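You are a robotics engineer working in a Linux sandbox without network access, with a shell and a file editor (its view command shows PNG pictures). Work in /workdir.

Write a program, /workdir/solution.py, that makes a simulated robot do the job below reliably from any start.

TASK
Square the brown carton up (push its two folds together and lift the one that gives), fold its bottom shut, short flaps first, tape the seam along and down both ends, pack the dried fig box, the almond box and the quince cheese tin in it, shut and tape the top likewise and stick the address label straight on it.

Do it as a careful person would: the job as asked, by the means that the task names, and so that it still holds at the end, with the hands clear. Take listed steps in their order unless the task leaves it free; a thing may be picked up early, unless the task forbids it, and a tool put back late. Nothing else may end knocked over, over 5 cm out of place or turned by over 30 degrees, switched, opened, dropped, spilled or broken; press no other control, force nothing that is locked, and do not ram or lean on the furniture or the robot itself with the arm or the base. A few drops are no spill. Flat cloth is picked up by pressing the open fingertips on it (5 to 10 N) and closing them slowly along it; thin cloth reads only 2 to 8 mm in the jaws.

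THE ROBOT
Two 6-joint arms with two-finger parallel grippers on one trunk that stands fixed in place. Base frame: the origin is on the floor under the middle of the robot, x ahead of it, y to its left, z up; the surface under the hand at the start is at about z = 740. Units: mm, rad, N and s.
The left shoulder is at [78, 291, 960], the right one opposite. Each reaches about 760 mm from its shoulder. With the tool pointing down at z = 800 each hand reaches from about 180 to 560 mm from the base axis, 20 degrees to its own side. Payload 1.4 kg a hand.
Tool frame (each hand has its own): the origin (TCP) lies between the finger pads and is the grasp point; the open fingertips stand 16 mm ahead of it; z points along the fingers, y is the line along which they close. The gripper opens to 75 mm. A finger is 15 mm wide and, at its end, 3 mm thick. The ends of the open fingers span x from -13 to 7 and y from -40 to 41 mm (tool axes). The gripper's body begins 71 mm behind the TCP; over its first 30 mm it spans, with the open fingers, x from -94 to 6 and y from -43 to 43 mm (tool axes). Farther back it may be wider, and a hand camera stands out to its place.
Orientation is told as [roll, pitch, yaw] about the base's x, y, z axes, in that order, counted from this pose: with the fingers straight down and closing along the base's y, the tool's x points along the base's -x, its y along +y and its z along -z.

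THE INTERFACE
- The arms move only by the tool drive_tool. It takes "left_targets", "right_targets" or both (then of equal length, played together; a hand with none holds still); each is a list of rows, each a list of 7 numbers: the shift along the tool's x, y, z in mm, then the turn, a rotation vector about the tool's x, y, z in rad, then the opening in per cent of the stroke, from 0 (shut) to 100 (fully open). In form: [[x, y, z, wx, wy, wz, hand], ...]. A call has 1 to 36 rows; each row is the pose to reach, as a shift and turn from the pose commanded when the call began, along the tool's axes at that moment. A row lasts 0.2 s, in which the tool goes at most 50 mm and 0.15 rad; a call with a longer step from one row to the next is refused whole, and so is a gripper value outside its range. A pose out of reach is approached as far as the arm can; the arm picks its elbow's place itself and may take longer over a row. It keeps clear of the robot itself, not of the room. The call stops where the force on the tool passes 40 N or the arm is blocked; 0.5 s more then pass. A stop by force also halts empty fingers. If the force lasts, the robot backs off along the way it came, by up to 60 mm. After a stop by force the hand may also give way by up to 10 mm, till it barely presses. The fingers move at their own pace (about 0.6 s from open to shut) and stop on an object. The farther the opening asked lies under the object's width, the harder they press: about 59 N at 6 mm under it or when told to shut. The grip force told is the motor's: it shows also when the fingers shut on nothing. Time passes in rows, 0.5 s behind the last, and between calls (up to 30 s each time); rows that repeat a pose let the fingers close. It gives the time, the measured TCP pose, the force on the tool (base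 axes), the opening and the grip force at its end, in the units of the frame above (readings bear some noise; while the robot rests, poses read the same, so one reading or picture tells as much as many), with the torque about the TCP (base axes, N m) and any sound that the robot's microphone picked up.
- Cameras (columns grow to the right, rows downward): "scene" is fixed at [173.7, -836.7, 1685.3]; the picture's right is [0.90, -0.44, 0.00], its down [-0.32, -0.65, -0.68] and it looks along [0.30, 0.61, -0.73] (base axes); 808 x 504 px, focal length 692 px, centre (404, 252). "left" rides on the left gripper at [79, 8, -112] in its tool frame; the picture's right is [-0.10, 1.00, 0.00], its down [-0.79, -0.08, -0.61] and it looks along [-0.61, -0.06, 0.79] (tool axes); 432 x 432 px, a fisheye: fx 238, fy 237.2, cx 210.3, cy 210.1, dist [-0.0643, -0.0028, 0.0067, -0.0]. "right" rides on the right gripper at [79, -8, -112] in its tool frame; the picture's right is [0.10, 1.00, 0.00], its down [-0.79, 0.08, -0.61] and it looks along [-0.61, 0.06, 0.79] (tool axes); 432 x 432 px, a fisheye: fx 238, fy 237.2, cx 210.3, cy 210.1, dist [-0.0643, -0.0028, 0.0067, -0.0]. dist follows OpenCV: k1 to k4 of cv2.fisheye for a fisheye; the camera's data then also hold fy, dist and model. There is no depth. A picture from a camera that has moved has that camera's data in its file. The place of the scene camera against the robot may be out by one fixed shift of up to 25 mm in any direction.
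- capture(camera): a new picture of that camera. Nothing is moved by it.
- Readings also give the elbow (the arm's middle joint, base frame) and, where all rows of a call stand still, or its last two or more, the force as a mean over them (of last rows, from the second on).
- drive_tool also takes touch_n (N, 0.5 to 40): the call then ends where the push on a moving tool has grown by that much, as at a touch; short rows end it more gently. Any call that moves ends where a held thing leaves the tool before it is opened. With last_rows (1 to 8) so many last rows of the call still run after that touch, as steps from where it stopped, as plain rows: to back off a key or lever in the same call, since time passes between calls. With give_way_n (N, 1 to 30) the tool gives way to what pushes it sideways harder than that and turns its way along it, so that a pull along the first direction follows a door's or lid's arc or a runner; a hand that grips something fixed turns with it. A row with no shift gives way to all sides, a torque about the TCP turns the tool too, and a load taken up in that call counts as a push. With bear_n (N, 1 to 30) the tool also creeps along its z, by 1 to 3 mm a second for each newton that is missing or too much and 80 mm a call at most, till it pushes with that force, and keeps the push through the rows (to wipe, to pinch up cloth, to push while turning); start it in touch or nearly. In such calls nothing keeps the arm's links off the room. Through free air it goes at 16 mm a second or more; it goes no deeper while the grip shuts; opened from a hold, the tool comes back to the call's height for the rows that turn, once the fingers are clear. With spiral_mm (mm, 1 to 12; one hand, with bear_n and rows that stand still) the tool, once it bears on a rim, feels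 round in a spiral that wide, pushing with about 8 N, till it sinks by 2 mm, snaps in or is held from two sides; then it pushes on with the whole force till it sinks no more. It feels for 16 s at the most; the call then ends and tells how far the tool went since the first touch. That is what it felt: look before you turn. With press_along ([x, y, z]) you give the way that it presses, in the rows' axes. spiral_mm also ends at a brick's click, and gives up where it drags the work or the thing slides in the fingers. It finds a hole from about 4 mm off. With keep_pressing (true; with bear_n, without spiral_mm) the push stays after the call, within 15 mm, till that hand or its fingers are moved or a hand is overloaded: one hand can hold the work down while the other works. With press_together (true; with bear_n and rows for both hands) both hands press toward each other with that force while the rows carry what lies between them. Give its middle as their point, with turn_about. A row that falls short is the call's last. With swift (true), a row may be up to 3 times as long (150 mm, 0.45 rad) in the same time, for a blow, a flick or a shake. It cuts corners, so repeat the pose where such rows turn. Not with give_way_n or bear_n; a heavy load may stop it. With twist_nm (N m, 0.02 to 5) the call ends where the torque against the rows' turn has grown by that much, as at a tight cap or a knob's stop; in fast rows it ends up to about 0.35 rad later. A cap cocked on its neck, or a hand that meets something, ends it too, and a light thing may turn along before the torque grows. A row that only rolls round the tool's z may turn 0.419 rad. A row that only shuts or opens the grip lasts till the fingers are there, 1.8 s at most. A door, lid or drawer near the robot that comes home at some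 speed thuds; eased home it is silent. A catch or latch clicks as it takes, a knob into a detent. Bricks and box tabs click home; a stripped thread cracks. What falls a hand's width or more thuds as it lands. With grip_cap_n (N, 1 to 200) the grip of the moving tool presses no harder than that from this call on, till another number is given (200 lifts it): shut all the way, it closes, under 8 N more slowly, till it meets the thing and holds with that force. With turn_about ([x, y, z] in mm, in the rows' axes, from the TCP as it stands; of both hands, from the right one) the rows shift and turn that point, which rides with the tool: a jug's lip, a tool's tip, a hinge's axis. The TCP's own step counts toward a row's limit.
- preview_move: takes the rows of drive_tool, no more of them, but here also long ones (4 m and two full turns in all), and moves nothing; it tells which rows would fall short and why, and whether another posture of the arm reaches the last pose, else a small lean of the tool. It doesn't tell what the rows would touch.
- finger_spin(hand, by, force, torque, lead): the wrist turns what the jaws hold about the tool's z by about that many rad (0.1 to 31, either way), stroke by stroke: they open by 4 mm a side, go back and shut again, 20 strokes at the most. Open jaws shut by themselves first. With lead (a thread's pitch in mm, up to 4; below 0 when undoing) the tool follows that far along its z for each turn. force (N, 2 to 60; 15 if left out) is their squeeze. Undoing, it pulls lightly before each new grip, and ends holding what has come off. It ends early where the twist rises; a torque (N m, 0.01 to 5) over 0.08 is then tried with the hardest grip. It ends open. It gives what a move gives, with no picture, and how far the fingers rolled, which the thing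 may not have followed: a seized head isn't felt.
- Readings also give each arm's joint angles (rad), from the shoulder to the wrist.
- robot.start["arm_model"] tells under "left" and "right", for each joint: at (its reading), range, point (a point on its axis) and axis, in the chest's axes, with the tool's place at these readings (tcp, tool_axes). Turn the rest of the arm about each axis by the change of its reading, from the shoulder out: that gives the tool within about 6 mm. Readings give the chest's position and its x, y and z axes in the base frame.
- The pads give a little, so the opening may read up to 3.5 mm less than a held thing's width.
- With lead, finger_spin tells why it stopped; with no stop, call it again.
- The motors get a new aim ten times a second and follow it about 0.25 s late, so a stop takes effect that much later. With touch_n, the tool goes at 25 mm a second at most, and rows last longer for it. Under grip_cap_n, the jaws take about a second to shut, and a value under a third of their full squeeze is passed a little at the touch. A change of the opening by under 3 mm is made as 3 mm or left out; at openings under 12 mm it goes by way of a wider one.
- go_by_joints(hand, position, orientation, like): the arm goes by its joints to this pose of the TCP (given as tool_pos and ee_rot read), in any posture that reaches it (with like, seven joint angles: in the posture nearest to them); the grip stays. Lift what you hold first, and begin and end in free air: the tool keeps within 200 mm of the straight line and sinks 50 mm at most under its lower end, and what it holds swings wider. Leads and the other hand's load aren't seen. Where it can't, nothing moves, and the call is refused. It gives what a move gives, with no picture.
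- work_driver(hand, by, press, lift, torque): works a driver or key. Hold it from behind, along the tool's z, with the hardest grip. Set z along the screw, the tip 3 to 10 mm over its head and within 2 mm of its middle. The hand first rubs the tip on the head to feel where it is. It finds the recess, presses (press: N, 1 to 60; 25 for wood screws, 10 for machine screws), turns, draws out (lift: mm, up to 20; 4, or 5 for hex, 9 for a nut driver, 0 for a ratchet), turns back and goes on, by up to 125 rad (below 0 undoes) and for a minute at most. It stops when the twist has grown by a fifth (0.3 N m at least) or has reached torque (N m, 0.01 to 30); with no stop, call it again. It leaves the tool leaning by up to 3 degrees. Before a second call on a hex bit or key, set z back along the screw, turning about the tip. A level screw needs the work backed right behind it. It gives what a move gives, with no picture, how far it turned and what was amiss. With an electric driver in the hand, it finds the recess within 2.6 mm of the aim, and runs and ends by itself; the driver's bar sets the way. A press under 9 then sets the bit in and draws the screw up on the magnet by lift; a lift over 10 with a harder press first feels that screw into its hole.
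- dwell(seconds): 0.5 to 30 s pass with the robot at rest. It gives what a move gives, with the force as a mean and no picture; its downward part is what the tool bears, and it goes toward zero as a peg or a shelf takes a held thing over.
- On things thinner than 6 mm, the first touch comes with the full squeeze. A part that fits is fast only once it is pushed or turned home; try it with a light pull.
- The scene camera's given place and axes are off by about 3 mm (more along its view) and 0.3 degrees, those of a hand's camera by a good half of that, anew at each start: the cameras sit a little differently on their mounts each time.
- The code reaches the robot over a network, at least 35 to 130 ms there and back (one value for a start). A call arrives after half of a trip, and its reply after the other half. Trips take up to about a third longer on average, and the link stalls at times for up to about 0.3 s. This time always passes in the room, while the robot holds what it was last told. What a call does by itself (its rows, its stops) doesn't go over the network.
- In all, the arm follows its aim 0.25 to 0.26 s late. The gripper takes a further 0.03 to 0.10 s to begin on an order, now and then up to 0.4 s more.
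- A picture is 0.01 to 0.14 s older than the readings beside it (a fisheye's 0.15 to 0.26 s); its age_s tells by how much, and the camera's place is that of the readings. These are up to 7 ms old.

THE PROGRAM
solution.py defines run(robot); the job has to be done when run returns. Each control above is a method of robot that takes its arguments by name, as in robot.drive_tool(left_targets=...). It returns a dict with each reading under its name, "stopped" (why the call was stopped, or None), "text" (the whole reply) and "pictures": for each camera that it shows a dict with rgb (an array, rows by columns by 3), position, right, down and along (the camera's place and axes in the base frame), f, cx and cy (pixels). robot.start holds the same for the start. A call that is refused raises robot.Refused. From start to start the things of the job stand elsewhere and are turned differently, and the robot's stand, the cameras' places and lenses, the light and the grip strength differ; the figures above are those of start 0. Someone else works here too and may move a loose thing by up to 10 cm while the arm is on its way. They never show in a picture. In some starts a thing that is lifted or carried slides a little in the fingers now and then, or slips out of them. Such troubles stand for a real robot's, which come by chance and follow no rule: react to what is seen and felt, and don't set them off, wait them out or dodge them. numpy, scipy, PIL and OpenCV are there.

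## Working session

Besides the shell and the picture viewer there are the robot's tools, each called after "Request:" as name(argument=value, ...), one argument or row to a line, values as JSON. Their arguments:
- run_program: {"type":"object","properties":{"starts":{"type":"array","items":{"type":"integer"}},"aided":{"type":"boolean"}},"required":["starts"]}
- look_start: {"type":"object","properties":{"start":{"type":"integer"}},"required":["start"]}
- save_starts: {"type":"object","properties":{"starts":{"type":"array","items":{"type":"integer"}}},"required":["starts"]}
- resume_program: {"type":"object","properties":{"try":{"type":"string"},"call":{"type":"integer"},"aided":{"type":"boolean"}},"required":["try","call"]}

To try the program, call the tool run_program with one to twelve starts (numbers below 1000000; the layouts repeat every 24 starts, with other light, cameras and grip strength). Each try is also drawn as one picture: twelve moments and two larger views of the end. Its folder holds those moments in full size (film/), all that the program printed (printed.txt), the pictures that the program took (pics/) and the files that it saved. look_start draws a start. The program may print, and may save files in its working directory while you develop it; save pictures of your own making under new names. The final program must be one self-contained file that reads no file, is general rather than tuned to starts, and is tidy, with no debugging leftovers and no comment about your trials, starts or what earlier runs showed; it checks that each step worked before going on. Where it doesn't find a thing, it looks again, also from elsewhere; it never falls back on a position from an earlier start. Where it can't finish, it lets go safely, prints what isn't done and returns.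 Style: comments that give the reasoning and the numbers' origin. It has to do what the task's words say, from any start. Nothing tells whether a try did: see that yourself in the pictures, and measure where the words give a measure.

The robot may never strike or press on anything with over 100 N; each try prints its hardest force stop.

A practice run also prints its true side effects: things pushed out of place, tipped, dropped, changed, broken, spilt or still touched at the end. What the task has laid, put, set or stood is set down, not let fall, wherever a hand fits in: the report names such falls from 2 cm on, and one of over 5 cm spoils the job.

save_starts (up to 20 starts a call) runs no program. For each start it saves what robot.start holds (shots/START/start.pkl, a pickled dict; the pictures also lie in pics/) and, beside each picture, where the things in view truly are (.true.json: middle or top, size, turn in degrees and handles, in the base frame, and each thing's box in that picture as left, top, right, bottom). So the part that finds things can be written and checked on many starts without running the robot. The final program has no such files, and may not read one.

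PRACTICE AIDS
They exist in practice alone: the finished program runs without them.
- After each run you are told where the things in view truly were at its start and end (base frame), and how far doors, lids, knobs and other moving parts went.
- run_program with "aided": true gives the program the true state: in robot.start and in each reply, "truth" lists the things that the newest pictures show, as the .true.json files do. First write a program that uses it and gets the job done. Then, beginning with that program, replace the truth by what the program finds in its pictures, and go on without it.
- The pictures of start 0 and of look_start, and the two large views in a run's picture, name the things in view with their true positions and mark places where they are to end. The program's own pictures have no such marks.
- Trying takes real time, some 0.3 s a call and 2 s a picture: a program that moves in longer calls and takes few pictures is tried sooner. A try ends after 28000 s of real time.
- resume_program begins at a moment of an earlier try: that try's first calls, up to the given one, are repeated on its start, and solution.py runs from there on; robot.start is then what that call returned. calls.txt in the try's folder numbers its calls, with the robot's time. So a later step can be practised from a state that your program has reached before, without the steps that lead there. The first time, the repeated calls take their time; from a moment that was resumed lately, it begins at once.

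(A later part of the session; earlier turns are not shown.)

```bash
cd /workdir; wc -l src/*.py; cat src/a_math.py src/b_rig.py
```

```text
   210 src/a_math.py
   438 src/b_rig.py
    95 src/c_model.py
   228 src/d_eye.py
   277 src/e_find.py
   149 src/f_look.py
   338 src/g_start.py
   229 src/h_flaps.py
   257 src/i_tape.py
    75 src/j_turn.py
    52 src/k_pack.py
   112 src/l_label.py
    57 src/m_job.py
  2517 total
import re
from contextlib import suppress
from copy import copy
from functools import wraps
from itertools import product

import cv2
import numpy as np
from scipy import ndimage
from scipy.optimize import least_squares
from scipy.spatial.transform import Rotation

# ---------------------------------------------------------------- geometry (mm, rad, N; base frame)

X, Y, Z = np.eye(3)
NOTHING = np.zeros(3)
DEG = np.pi / 180
TABLE = 740.0
DOWN = np.diag([-1.0, 1.0, -1.0])       # tool axes with the fingers straight down
HANDS = ('left', 'right')
SIDE = {'left': 1, 'right': -1}
OTHER = {'left': 'right', 'right': 'left'}


class GiveUp(Exception):
    """A step that cannot be done; the text says which."""


class Retry(GiveUp):
    """A step that went wrong, or whose thing was moved, and that may work when begun again."""


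def vec(*a):
    return np.array(a, float)


def norm(v):
    return float(np.linalg.norm(v))


def unit(v):
    return np.asarray(v, float) / np.linalg.norm(v)


def wrap(a, period=2 * np.pi):
    return (a + period / 2) % period - period / 2


def rot(v):
    return cv2.Rodrigues(np.asarray(v, float).reshape(3))[0]


def rotvec(R):
    return Rotation.from_matrix(R).as_rotvec()


def about(axis, angle):
    """Turn about base axis 0, 1 or 2; an array of angles gives an array of matrices."""
    angle = np.asarray(angle, float)
    R = np.zeros(angle.shape + (3, 3))
    i, j = (axis + 1) % 3, (axis + 2) % 3
    R[..., axis, axis] = 1
    R[..., i, i] = R[..., j, j] = np.cos(angle)
    R[..., j, i] = np.sin(angle)
    R[..., i, j] = -np.sin(angle)
    return R


def Rx(a):
    return about(0, a)


def Ry(a):
    return about(1, a)


def Rz(a):
    return about(2, a)


def heading(v):
    return float(np.arctan2(v[1], v[0]))


def level(a):
    return vec(np.cos(a), np.sin(a), 0)


def axes(z, x):
    """Tool axes with the fingers along z and the camera's side as near to x as can be."""
    z = unit(z)
    x = unit(x - z * np.dot(x, z))
    return np.column_stack([x, np.cross(z, x), z])


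# ---------------------------------------------------------------- the arms

# Link lengths and joint ranges, reduced from robot.start["arm_model"]; the right arm mirrors the left.
SHOULDER, UPPER, FORE, FORE_TILT, WRIST = 20.0, 264.0, 252.4, 0.2395, 74.0
WRIST_TO_TCP = vec(44.2, 0, 166)
RANGE = np.array([[-2.583, 3.019], [-1.535, 2.059], [0.035, 3.054], [-1.535, 1.535], [0.035, 3.106], [-2.059, 2.059]])


def mount(hand):
    return vec(60, 300 * SIDE[hand], 960)


def chain(hand, q):
    """TCP, tool axes, and a point on each joint's axis with that axis. Takes one posture or many."""
    s, q = SIDE[hand], np.moveaxis(np.asarray(q, float), -1, 0)
    A = Rz(-s * q[0])
    B = A @ Ry(q[1] + q[2] + q[3])
    C = B @ Rx(-s * (q[4] - np.pi / 2))
    R = C @ Rz(-s * q[5])
    shoulder = mount(hand) + A[..., 0] * SHOULDER
    elbow = shoulder + (A @ Ry(q[1]))[..., 2] * UPPER
    fore = elbow + (A @ Ry(q[1] + q[2] - FORE_TILT))[..., 2] * FORE
    wrist = fore + B[..., 2] * WRIST
    points = np.stack([0 * wrist + mount(hand), shoulder, elbow, fore, wrist, wrist], -2)
    turns = np.stack([-s * A[..., 2], A[..., 1], A[..., 1], A[..., 1], -s * B[..., 0], -s * C[..., 2]], -2)
    return wrist + R @ WRIST_TO_TCP, R, points, turns


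def fk(hand, q):
    return chain(hand, q)[:2]


def ik(hand, p, R):
    """Elbow-up posture for one pose or many, and how far (rad) it keeps from the joints' ends and a straight arm."""
    s = SIDE[hand]
    w = p - R @ WRIST_TO_TCP - mount(hand)
    swing = np.arctan2(w[..., 1], w[..., 0])
    z = np.einsum('...ji,...j->...i', Rz(swing), R[..., 2])
    aside = np.arcsin(np.clip(-z[..., 1], -1, 1))
    pitch = np.arctan2(z[..., 0], z[..., 2])
    pitch = np.where(pitch < -np.pi / 2, pitch + 2 * np.pi, pitch)
    out = np.hypot(w[..., 0], w[..., 1]) - SHOULDER - WRIST * np.sin(pitch)
    up = w[..., 2] - WRIST * np.cos(pitch)
    far = np.hypot(out, up)
    bend = np.arccos(np.clip((far ** 2 - UPPER ** 2 - FORE ** 2) / (2 * UPPER * FORE), -1, 1))
    q2 = np.arctan2(out, up) - np.arctan2(FORE * np.sin(bend), UPPER + FORE * np.cos(bend))
    q3 = bend + FORE_TILT
    M = np.swapaxes(Rz(swing) @ Ry(pitch) @ Rx(aside), -1, -2) @ R
    q = np.stack([-s * swing, q2, q3, pitch - q2 - q3, np.pi / 2 - s * aside,
                  -s * np.arctan2(M[..., 1, 0], M[..., 0, 0])], -1)
    margin = np.minimum(q - RANGE[:, 0], RANGE[:, 1] - q).min(-1)
    margin = np.minimum(margin, 1.4 - np.abs(aside))        # the wrist is singular at a quarter turn aside
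    return q, np.minimum(margin, bend - 0.25 - np.maximum(far - UPPER - FORE, 0) / 100)


def joint_torque(hand, q, force, point):
    """N m at each joint that make the tool push with this force at this point (tool frame)."""
    p, R, points, turns = chain(hand, q)
    return np.einsum('...ij,...j->...i', np.cross(turns, (p + R @ point)[..., None, :] - points), force) / 1000


# ---------------------------------------------------------------- what could collide

def finger_balls():
    """One finger as balls (x, y from its inner face, z, radius): a fin that widens toward the tool's -x."""
    balls = []
    for z, back, r in ((13.5, -10, 2.2), (8, -15, 2.8), (0, -22, 4), (-10, -31, 5.2), (-21, -43, 6.5),
                       (-33, -62, 8.5), (-44, -85, 9), (-58, -96, 12)):
        count = int(np.clip((6 - back) / (2.4 * r), 2, 4))
        balls += [(x, r, z, r) for x in np.linspace(back + r, 6 - r, count)]
    return np.array(balls)


FINGER = finger_balls()
PALM = np.array([(x, y, -72, 13) for x in (-82, -57, -32, -7) for y in (-30, 0, 30)]      # slide plate
                + [(-44, 0, z, 32) for z in (-105, -130, -160)] + [(-82, 0, -92, 14)]     # motor
                + [(x, 0, -117, 8) for x in (0, 20, 40, 60)] + [(87, 0, -121, 20)])       # camera on its rod


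def arm_balls(hand, q, gap, held=None):
    """Centres (..., n, 3) and radii of balls that cover the arm, the shoulder last; held adds balls in the tool frame."""
    p, R, points, turns = chain(hand, q)
    fingers = FINGER + vec(0, gap / 2, 0, 0)
    tool = np.vstack([fingers, fingers * vec(1, -1, 1, 1), PALM] + ([] if held is None else [held]))
    shoulder, elbow, fore, wrist = (points[..., i, :] for i in range(1, 5))
    knee = elbow + np.cross((fore - elbow) / FORE, turns[..., 1, :]) * 55      # the forearm is cranked at the elbow
    motor = -SIDE[hand] * turns[..., 4, :]
    links = ([(wrist - motor * 55, 38), ((fore + wrist) / 2, 36)]
             + [(knee + (fore - knee) * t, 40) for t in (1, 0.85, 0.7, 0.5, 0.3, 0.1)]
             + [(shoulder + (elbow - shoulder) * t, 45) for t in (1, 0.75, 0.5, 0.25, 0)])
    centres = np.concatenate([p[..., None, :] + np.einsum('...ij,kj->...ki', R, tool[:, :3]),
                              np.stack([c for c, _ in links], -2)], -2)
    return centres, np.r_[tool[:, 3], [r for _, r in links]]


class Box:
    """A block in the room: its middle, its axes as columns, and its full size."""

    def __init__(self, centre, R, size):
        self.centre, self.R, self.half = np.asarray(centre, float), R, np.asarray(size, float) / 2

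    def distance(self, points):
        d = np.abs((points - self.centre) @ self.R) - self.half
        return np.linalg.norm(np.maximum(d, 0), axis=-1) + np.minimum(d.max(-1), 0)

    def corners(self):
        signs = np.array([(i, j, k) for i in (-1, 1) for j in (-1, 1) for k in (-1, 1)])
        return self.centre + signs * self.half @ self.R.T


def apart(a, b):
    """For each posture of the balls a, the least gap to any of the balls b."""
    centres, radii = b[0].reshape(-1, 3), np.broadcast_to(b[1], b[0].shape[:-1]).ravel()
    d2 = (a[0] ** 2).sum(-1)[..., None] + (centres ** 2).sum(-1) - 2 * a[0] @ centres.T
    return (np.sqrt(np.maximum(d2, 0)) - radii - a[1][:, None]).min((-1, -2))


# ---------------------------------------------------------------- moving the arms

# Measured by reversing each joint in free air: how far it stays behind its command, and its play behind the reading.
DRAG = vec(0.28, 0.62, 0.52, 0.33, 0.48, 0.40) * DEG
PLAY = vec(0.18, 0.03, 0.03, 0.03, 0.06, 0.09) * DEG
RUB = vec(0, 0, 0, 0.11, 0.11, 0.11)         # the share of a carried load that adds to the wrist's friction
STIFFNESS = vec(80, 80, 80, 10, 10, 10)      # N m/rad, from the give under known loads
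TIP = vec(-1, 0, 16)                         # middle of the fingertips, tool frame
OPEN = 75.0
STAND = Box((-50, 0, 600), np.eye(3), (450, 1000, 600))     # the plate that carries the arms


def to(p=None, R=None, gap=None, push=None):
    """A waypoint: TCP, tool axes, opening (mm) and the force to press with; None keeps what was."""
    return [p, R, gap, push]


def tip_at(point, R, spot=TIP, gap=None, push=None):
    """The waypoint that puts a spot of the tool (or of what it holds) on a point."""
    return to(point - R @ spot, R, gap, push)


def backed(way, by, gap=None):
    """The waypoint this far back along the fingers."""
    return to(way[0] - by * way[1][:, 2], way[1], gap)


def camera_axes(data):
    return np.column_stack([data['right'], data['down'], data['along']])


class Arm:
    """What is known of one arm. All poses but `sent` are true ones, with the reading errors taken out."""

    def __init__(self, hand):
        self.hand = hand
        self.offset, self.shift, self.eye = np.zeros(6), np.zeros(3), np.zeros(6)     # joints, base, camera mount
        self.fixing = None              # the camera's place and axes in the tool frame, as told
        self.wood = (0.3, 0.6, 85)      # the table's redness, yellowness and brightness in this hand's camera
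        self.sense = np.zeros(6)        # the way each joint last moved, -1 to 1
        self.trim = np.zeros(6)         # what is left of the following error
        self.gap, self.push, self.spot = OPEN, np.zeros(3), TIP
        self.load = None                # weight (N) and its place in the tool frame
        self.holding = self.held = None     # a held thing's name, and balls that cover it
        self.grip = None                # the hand's pose in that thing's frame
        self.width = None               # the opening on a held thing
        self.aim = self.sent = None
        self.unsure = False             # a stop has left the robot's command only roughly known

    def empty(self):
        self.load = self.holding = self.held = self.width = None
        self.spot = TIP

    def joints(self, p, R):
        return ik(self.hand, p - self.shift, R)[0]

    def pose(self, q):
        p, R = fk(self.hand, q)
        return p + self.shift, R

    def strain(self, q, push):
        """How far the joints give under the load and a push."""
        torque = joint_torque(self.hand, q, push, self.spot)
        if self.load is not None:
            torque = torque + joint_torque(self.hand, q, self.load[0] * Z, self.load[1])
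        return torque / STIFFNESS

    def lead(self, q, sense, push):
        """How far the command has to lie beyond a true posture: reading error, strain and friction."""
        strain = self.strain(q, push)
        return (DRAG + PLAY + RUB * abs(strain) * (self.load is not None)) * sense + strain + self.trim - self.offset

    def reach(self, p, R, push=NOTHING):
        """Margin (rad) to the joints' ends, which hold for the command."""
        q, margin = ik(self.hand, p - self.shift, R)
        if np.min(margin) < -0.1:
            return -1.0
        return float(np.min(ik(self.hand, *fk(self.hand, q - self.offset + self.strain(q, push)))[1]))

    def balls(self, q, gap=None):
        gap = self.gap if gap is None else gap
        centres, radii = arm_balls(self.hand, q, max(gap, self.width or 0), self.held)
        return centres + self.shift, radii

    def commanded(self, q, push, gap=None):
        """The arm as the robot's own guard sees it, which refuses rows that bring the two within some 15 mm."""
        return arm_balls(self.hand, q - self.offset + self.strain(q, push), self.gap if gap is None else gap)

    def along(self, ways):
        """The postures and pushes of a list of waypoints."""
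        return (self.joints(np.array([w[0] for w in ways]), np.array([w[1] for w in ways])),
                np.array([NOTHING if w[3] is None else w[3] for w in ways]))


class Rig:
    """Both arms, driven in true poses, and the things that free moves keep away from."""

    def __init__(self, robot):
        self.robot, self.reply = robot, robot.start
        self.carton, self.table, self.things = None, None, {}
        self.homes = {}                 # where each thing lay when it was first lifted
        self.touched = set()            # the flaps that may have been bent since they were last seen
        self.arm = {h: Arm(h) for h in HANDS}
        self.rng = np.random.default_rng(0)
        for h in HANDS:
            self.arm[h].sent = self.arm[h].aim = p, R = self.read(h)
            self.arm[h].fixing = (self.reply['pictures'][h]['position'] - p) @ R, R.T @ camera_axes(self.reply['pictures'][h])

    def read(self, hand):
        roll, pitch, yaw = self.reply[hand + '_ee_rot']
        return vec(*self.reply[hand + '_tool_pos']), Rz(yaw) @ Ry(pitch) @ Rx(roll) @ DOWN

    def posture(self, hand):
        arm = self.arm[hand]
        return ik(hand, *self.read(hand))[0] + arm.offset - PLAY * arm.sense

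    def at(self, hand):
        return self.arm[hand].pose(self.posture(hand))

    def point(self, hand, spot=TIP):
        p, R = self.at(hand)
        return p + R @ spot

    def miss(self, hand):
        """How far the hand's spot stands from its aim. A push that meets nothing takes it 3 mm a newton too far."""
        arm = self.arm[hand]
        return self.point(hand, arm.spot) - arm.aim[0] - arm.aim[1] @ arm.spot

    def opening(self, hand):
        return self.reply[hand + '_grip_width']

    def wait(self, seconds):
        self.reply = self.robot.dwell(seconds=seconds)

    def check_grip(self, hand, what):
        """The pads give, so a held thing reads up to 3.5 mm narrower than it is."""
        if not -min(6, 0.8 * self.arm[hand].width) < self.opening(hand) - self.arm[hand].width < 5:
            raise Retry(f'the {what} is not in the {hand} hand')

    def grip(self, hand, gap, cap=200):
        self.reply = self.robot.drive_tool(**{hand + '_targets': [[0, 0, 0, 0, 0, 0, gap / OPEN * 100]]},
                                           grip_cap_n=cap)
        self.arm[hand].gap = gap

    def steps(self, ways, speed, turn):
        """Cuts the waypoints of one or both hands into rows that keep in step."""
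        rows = {h: [] for h in ways}
        last = {h: [*self.arm[h].aim, self.arm[h].gap, self.arm[h].push] for h in ways}
< truncated lines 376-390 >
... """Straight moves through the waypoints; speed (mm) and turn (rad) are per row."""
        ways = {h: w for h, w in zip(HANDS, (left, right)) if w is not None}
        rows = self.steps(ways, speed, turn)
        self.play({h: r + r[-1:] * hold for h, r in rows.items()})

    def move(self, hand, *ways, **options):
        self.go(**{hand: list(ways)}, **options)

    def shift(self, hand, by, **options):
        self.move(hand, to(self.arm[hand].aim[0] + by), **options)

    def commands(self, rows):
        """For each row: the pose to send, the joints' sense, and its number. A step that the lead makes too long is split."""
        plan = {h: [] for h in rows}
        state = {h: (self.arm[h].joints(*self.arm[h].aim), self.arm[h].sense, ik(h, *self.arm[h].sent)[0])
                 for h in rows}
        for i in range(min(35, *map(len, rows.values()))):
            new, parts = {}, 1
            for h, (before, sense, sent) in state.items():
                q = self.arm[h].joints(*rows[h][i][:2])
                sense = np.clip(sense + (q - before) / (0.15 * DEG), -1, 1)
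                new[h] = q, sense, q + self.arm[h].lead(q, sense, rows[h][i][3])
                (p0, R0), (p1, R1) = fk(h, sent), fk(h, new[h][2])
                parts = max(parts, int(np.ceil(max(norm(p1 - p0) / 47, norm(rotvec(R0.T @ R1)) / 0.125))))
            for h in rows:
                plan[h] += [(*fk(h, q), new[h][1], i) for q in np.linspace(state[h][2], new[h][2], parts + 1)[1:]]
            state = new
        return plan

    def braced(self, hand, entry, row):
        """The same posture with the big joints pulling against their friction and the wrist resting on its own.

        The robot takes the arm for blocked if a call ends with the tool more than 25 mm and 4 mm a newton behind
        its command. The gun on a level hand just about does that; braced, the lag is less and the force reads more.
        """
        arm, (p, R, sense, i) = self.arm[hand], entry
        q = arm.joints(*row[:2])
        strain = arm.strain(q, row[3])
        if arm.load is None or norm(fk(hand, q + strain)[0] - fk(hand, q)[0]) < 25:
            return entry
        new = np.where(abs(strain * STIFFNESS) > 0.3, np.sign(strain) * (1, 1, 1, -2, -1, -1), sense)
        return *fk(hand, ik(hand, p, R)[0] + arm.lead(q, new, row[3]) - arm.lead(q, sense, row[3])), new, i

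    def play(self, rows):
        """Sends the rows. A stop ends the step, but for the robot's notice that something has left an empty hand."""
        while all(rows.values()):
            plan, targets = self.commands(rows), {}
            # A call ends before it has turned by 1.9 rad, where rotation vectors stop adding up well.
            count = min(35, *(np.argmax([norm(rotvec(self.arm[h].sent[1].T @ R)) > 1.9 for _, R, *_ in plan[h]] + [True])
                              for h in plan))
            for h in plan:
                following = plan[h][count][3] if plan[h][count:] else plan[h][-1][3] + 1
                plan[h] = plan[h][:count]
                if any(self.arm[k].load for k in plan):
                    plan[h].append(self.braced(h, plan[h][-1], rows[h][plan[h][-1][3]]))
                p0, R0 = self.arm[h].sent
                targets[h + '_targets'] = [[*R0.T @ (p - p0), *rotvec(R0.T @ R), rows[h][i][2] / OPEN * 100]
                                           for p, R, _, i in plan[h]]
            self.reply = self.robot.drive_tool(**targets)
            short = [str(text) for key, text in self.reply.items() if 'out of reach' in key]
            stopped = self.reply['stopped'] or ' '.join(short)
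            row = re.search(r'row (\d+)', stopped)
            for h in plan:
                arm, done = self.arm[h], plan[h][:int(row.group(1))] if row else plan[h]
                start = done[-2][:2] if done[1:] else arm.sent
                p, R, arm.sense, i = done[-1]
                arm.sent, arm.aim, (arm.gap, arm.push) = (p, R), rows[h][i][:2], rows[h][i][2:]
                if stopped:
                    self.after_stop(h, start, 'measured one' in stopped)
                    following = i
            if stopped and ('left the tool' not in stopped or any(self.arm[h].width for h in rows)):
                raise Retry(stopped)
            rows = {h: rest[following:] for h, rest in rows.items()}

    def after_stop(self, hand, start, reset):
        """A stop leaves the command on the row's line as far as the tool got, or puts it on the measured pose."""
        arm, (p, R) = self.arm[hand], self.read(hand)
        arm.unsure = True
        if reset:
            arm.sent, arm.push = (p, R), np.zeros(3)
        else:
            line, spin = arm.sent[0] - start[0], rotvec(start[1].T @ arm.sent[1])
            got = ((p - start[0]) @ line + 9e4 * rotvec(start[1].T @ R) @ spin) / max(line @ line + 9e4 * spin @ spin, 1e-9)
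            arm.sent = start[0] + line * got, start[1] @ rot(spin * np.clip(got, 0, 1))
        q = ik(hand, *arm.sent)[0]
        arm.aim = arm.pose(q - arm.lead(q + arm.offset, arm.sense, arm.push))

    def feel(self, hand):
        """The force with which the hand's spot presses, from how far the soft joints stay behind their aim."""
        arm, q = self.arm[hand], self.posture(hand)
        levers = np.array([joint_torque(hand, q, axis, arm.spot) for axis in (X, Y, Z)]).T / STIFFNESS[:, None]
        return arm.push + np.linalg.lstsq(levers, arm.joints(*arm.aim) - q, rcond=None)[0]

    def settle(self, hand):
        """In free air: takes out what is left of the following error."""
        arm = self.arm[hand]
        arm.trim = np.clip(arm.trim + arm.joints(*arm.aim) - self.posture(hand), -0.1, 0.1)
        self.move(hand, to(), hold=1)

    def anchor(self, hand):
        """In free air: sets the robot's command to a known pose, as all rows count from it."""
        arm = self.arm[hand]
        with suppress(self.robot.Refused):
            self.reply = self.robot.go_by_joints(hand=hand, position=arm.sent[0].tolist(), like=self.reply[hand + '_joint angles'],
                                                 orientation=Rotation.from_matrix(arm.sent[1] @ DOWN).as_euler('xyz').tolist())
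            arm.unsure = False

    # -- free moves

    def room(self, without=()):
        """The boxes of the carton's boards and of all things on the table, but for the named ones."""
        without = [*without, *(arm.holding for arm in self.arm.values())]
        boxes = [box for name, box in self.things.items() if name not in without]
        return boxes + (self.carton.boxes(without) if self.carton else [])

    def clearance(self, hand, q, boxes, gap=None, other=True, push=NOTHING):
        """For each posture, the least gap to the table, the stand, the boxes and, with a margin, the other arm.

        other is True for the other arm where it stands, or the waypoints that it is going to pass.
        """
        arm, mate = self.arm[hand], self.arm[OTHER[hand]]
        centres, radii = arm.balls(q, gap)
        gaps = [centres[..., 2] - radii - TABLE] + [b.distance(centres) - radii for b in boxes]
        least = np.minimum(np.min(gaps, 0).min(-1), (STAND.distance(centres - arm.shift) - radii)[..., :-2].min(-1))
        if other:
            ways = [to(*mate.aim, mate.gap, mate.push)] if other is True else other
            theirs, pushes = mate.along(ways)
            least = np.min([least, apart((centres, radii), mate.balls(theirs, ways[0][2])) - 10,
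                            apart(arm.commanded(q, push, gap), mate.commanded(theirs, pushes, ways[0][2])) - 20], 0)
        return least

    def judge(self, hand, ways, boxes, gap=None, other=True):
        """Least joint margin (rad) and least gap (mm) over a list of waypoints."""
        q, push = self.arm[hand].along(ways)
        reach = self.arm[hand].reach(np.array([w[0] for w in ways]), np.array([w[1] for w in ways]), push)
        return reach, float(self.clearance(hand, q, boxes, gap, other, push).min()) if reach >= 0 else -1e3

    def choose(self, hand, options, plan, boxes, gap=None, room=8, other=True):
        """The option whose waypoints leave 0.15 rad at the joints and `room` mm around the arm, or come nearest.

        Each option begins with its cost, in shares of these margins; `plan` makes the waypoints of the rest.
        Returns the share that is reached, and the option.
        """
        best = -np.inf, -np.inf, None
        for cost, *option in sorted(options, key=lambda o: o[0]):
            if 1 - cost <= best[0]:
                break
            reach, clear = self.judge(hand, plan(*option), boxes, gap, other)
            share = min(reach / 0.15, clear / room, 1)
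            if share - cost > best[0]:
                best = share - cost, share, option
        return best[1:]

    def route(self, hand, goal, gap):
        """A path in joint space that keeps 20 mm off everything, or less close to its two ends."""
        arm, boxes = self.arm[hand], self.room()
        start = arm.joints(*arm.aim)
        ends = [(q, float(self.clearance(hand, q, boxes, gap))) for q in (start, goal)]
        reach = min(0.03, arm.reach(*arm.aim) - 1e-3, arm.reach(*arm.pose(goal)) - 1e-3)

        def free(a, b):
            q = np.linspace(a, b, int(np.abs(b - a).max() / 0.03) + 2)
            need = np.min([np.full(len(q), 20.0)] + [c - 1 + 15 * np.abs(q - e).max(1) for e, c in ends], 0)
            p, R = arm.pose(q)
            return (np.abs(arm.joints(p, R) - q).max() < 1e-3 and arm.reach(p, R) >= reach
                    and bool((self.clearance(hand, q, boxes, gap) >= need).all()))

        if free(start, goal):
            return [start, goal]
        # Two trees grow toward each other (RRT-connect); the path is then cut short.
        trees = [[(start, None)], [(goal, None)]]
        low, high = np.minimum(start, goal) - 0.7, np.maximum(start, goal) + 0.7
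        for attempt in range(2500):
            mine, theirs = trees[attempt % 2], trees[1 - attempt % 2]
            wish = self.rng.uniform(np.maximum(low, RANGE[:, 0]), np.minimum(high, RANGE[:, 1]))
            near = min(mine, key=lambda node: norm(node[0] - wish))
            new = near[0] + (wish - near[0]) * min(1, self.rng.uniform(0.08, 0.6) / norm(wish - near[0]))
            if not free(near[0], new):
                continue
            mine.append((new, near))
            meet = min(theirs, key=lambda node: norm(node[0] - new))
            if free(new, meet[0]):
                break
        else:
            raise GiveUp(f'the {hand} arm finds no free way')
        halves = []
        for node in ((mine[-1], meet) if attempt % 2 == 0 else (meet, mine[-1])):
            halves.append([])
            while node:
                halves[-1].append(node[0])
                node = node[1]
        path = halves[0][::-1] + halves[1]
        for _ in range(40):
            i, j = sorted(self.rng.integers(0, len(path) - 1, 2))
            a, b = (path[k] + (path[k + 1] - path[k]) * self.rng.random() for k in (i, j))
            if i < j and free(a, b):
                path = path[:i + 1] + [a, b] + path[j + 1:]
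        return path

    def travel(self, hand, way, pace=1.0):
        """Takes one hand to a waypoint through free air. The fingers open only there, where room was planned for them."""
        arm = self.arm[hand]
        gap = arm.gap if way[2] is None else way[2]
        if arm.reach(way[0], way[1]) < 0.02:
            raise GiveUp(f'the {hand} arm cannot reach {np.round(way[0])}')
        if arm.unsure:
            self.anchor(hand)
        arm.trim = np.zeros(6)
        path = self.route(hand, arm.joints(way[0], way[1]), arm.gap)
        fine = np.vstack([np.linspace(a, b, 40) for a, b in zip(path, path[1:])])
        p, R = arm.pose(fine)
        turn = np.linalg.norm(Rotation.from_matrix(np.swapaxes(R[:-1], 1, 2) @ R[1:]).as_rotvec(), axis=1)
        # Rows of 36 mm or 0.11 rad leave room for the lead under the call's limits; the ends are eased.
        cost = np.r_[0, np.cumsum(np.maximum(np.linalg.norm(np.diff(p, axis=0), axis=1) / 36, turn / 0.11))] / pace
        share = np.r_[0.5, np.ones(max(int(np.ceil(cost[-1] - 1.1)), 0)), 0.6]
        marks = np.cumsum(share) / share.sum() * cost[-1]
        p, R = arm.pose(np.column_stack([np.interp(marks, cost, column) for column in fine.T]))
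        rows = [(a, b, min(gap, arm.gap), NOTHING) for a, b in zip(p, R)]
        self.play({hand: rows + [(p[-1], R[-1], gap, NOTHING)] * int(gap > arm.gap)})

    def come(self, hand, way):
        """Travels to a waypoint and comes to rest exactly there."""
        self.travel(hand, way)
        self.settle(hand)

    def rest(self, *hands):
        """Takes the hands to their own sides, above all things and out of each other's way."""
        for hand in hands:
            place = vec(310, 330 * SIDE[hand], 985)
            if norm(self.arm[hand].aim[0] - place) > 30:
                self.travel(hand, to(place, DOWN, self.arm[hand].gap if self.arm[hand].width else OPEN))

    def back_off(self, hand):
        """After trouble: stops pressing, lets go of any flap, and takes the straight way out that has most room."""
        arm = self.arm[hand]
        if arm.width and self.opening(hand) < arm.width - 8:
            if arm.holding in self.things:        # it has slipped out, and is looked for under the hand first
                thing = self.things[arm.holding]
                below = self.point(hand, arm.load[1])
                self.things[arm.holding] = thing.at(vec(*below[:2], thing.p[2]), thing.yaw)
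            arm.empty()
        elif arm.width and not arm.holding:
            arm.empty()
            self.grip(hand, 35)
        arm.trim, (p, R) = np.zeros(6), self.at(hand)
        ways = [[to(p + unit(d) * far, R) for far in (15, 35, 60)]
                for d in [Z, -R[:, 2]] + [lift * Z + level(a) for lift in (0.3, 1.5) for a in np.arange(8) * np.pi / 4]]
        room = lambda way: sum(min(self.judge(hand, [w], self.room())[1], 30) for w in way)
        if self.clearance(hand, self.posture(hand), self.room()) < 15 or arm.push.any():
            self.move(hand, to(push=NOTHING), max(ways, key=room)[-1], speed=10)


def persistent(step):
    """Lets a step begin again when it meets trouble. Each step starts from what was last seen."""
    @wraps(step)
    def tries(rig, *args):
        for _ in range(5):
            try:
                return step(rig, *args)
            except Retry as trouble:
                last = trouble
                recover(rig)
        raise GiveUp(str(last))
    return tries


def recover(rig):
    """Frees both hands and looks at the carton. A hand that is stopped again gets another turn."""
    for _ in range(3):
        for hand in HANDS * 2:
            with suppress(Retry):
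                rig.back_off(hand)
        with suppress(Retry):
            return look(rig, 'left' if rig.arm['right'].holding or rig.arm['left'].aim[0][1] < 200 else 'right')
```

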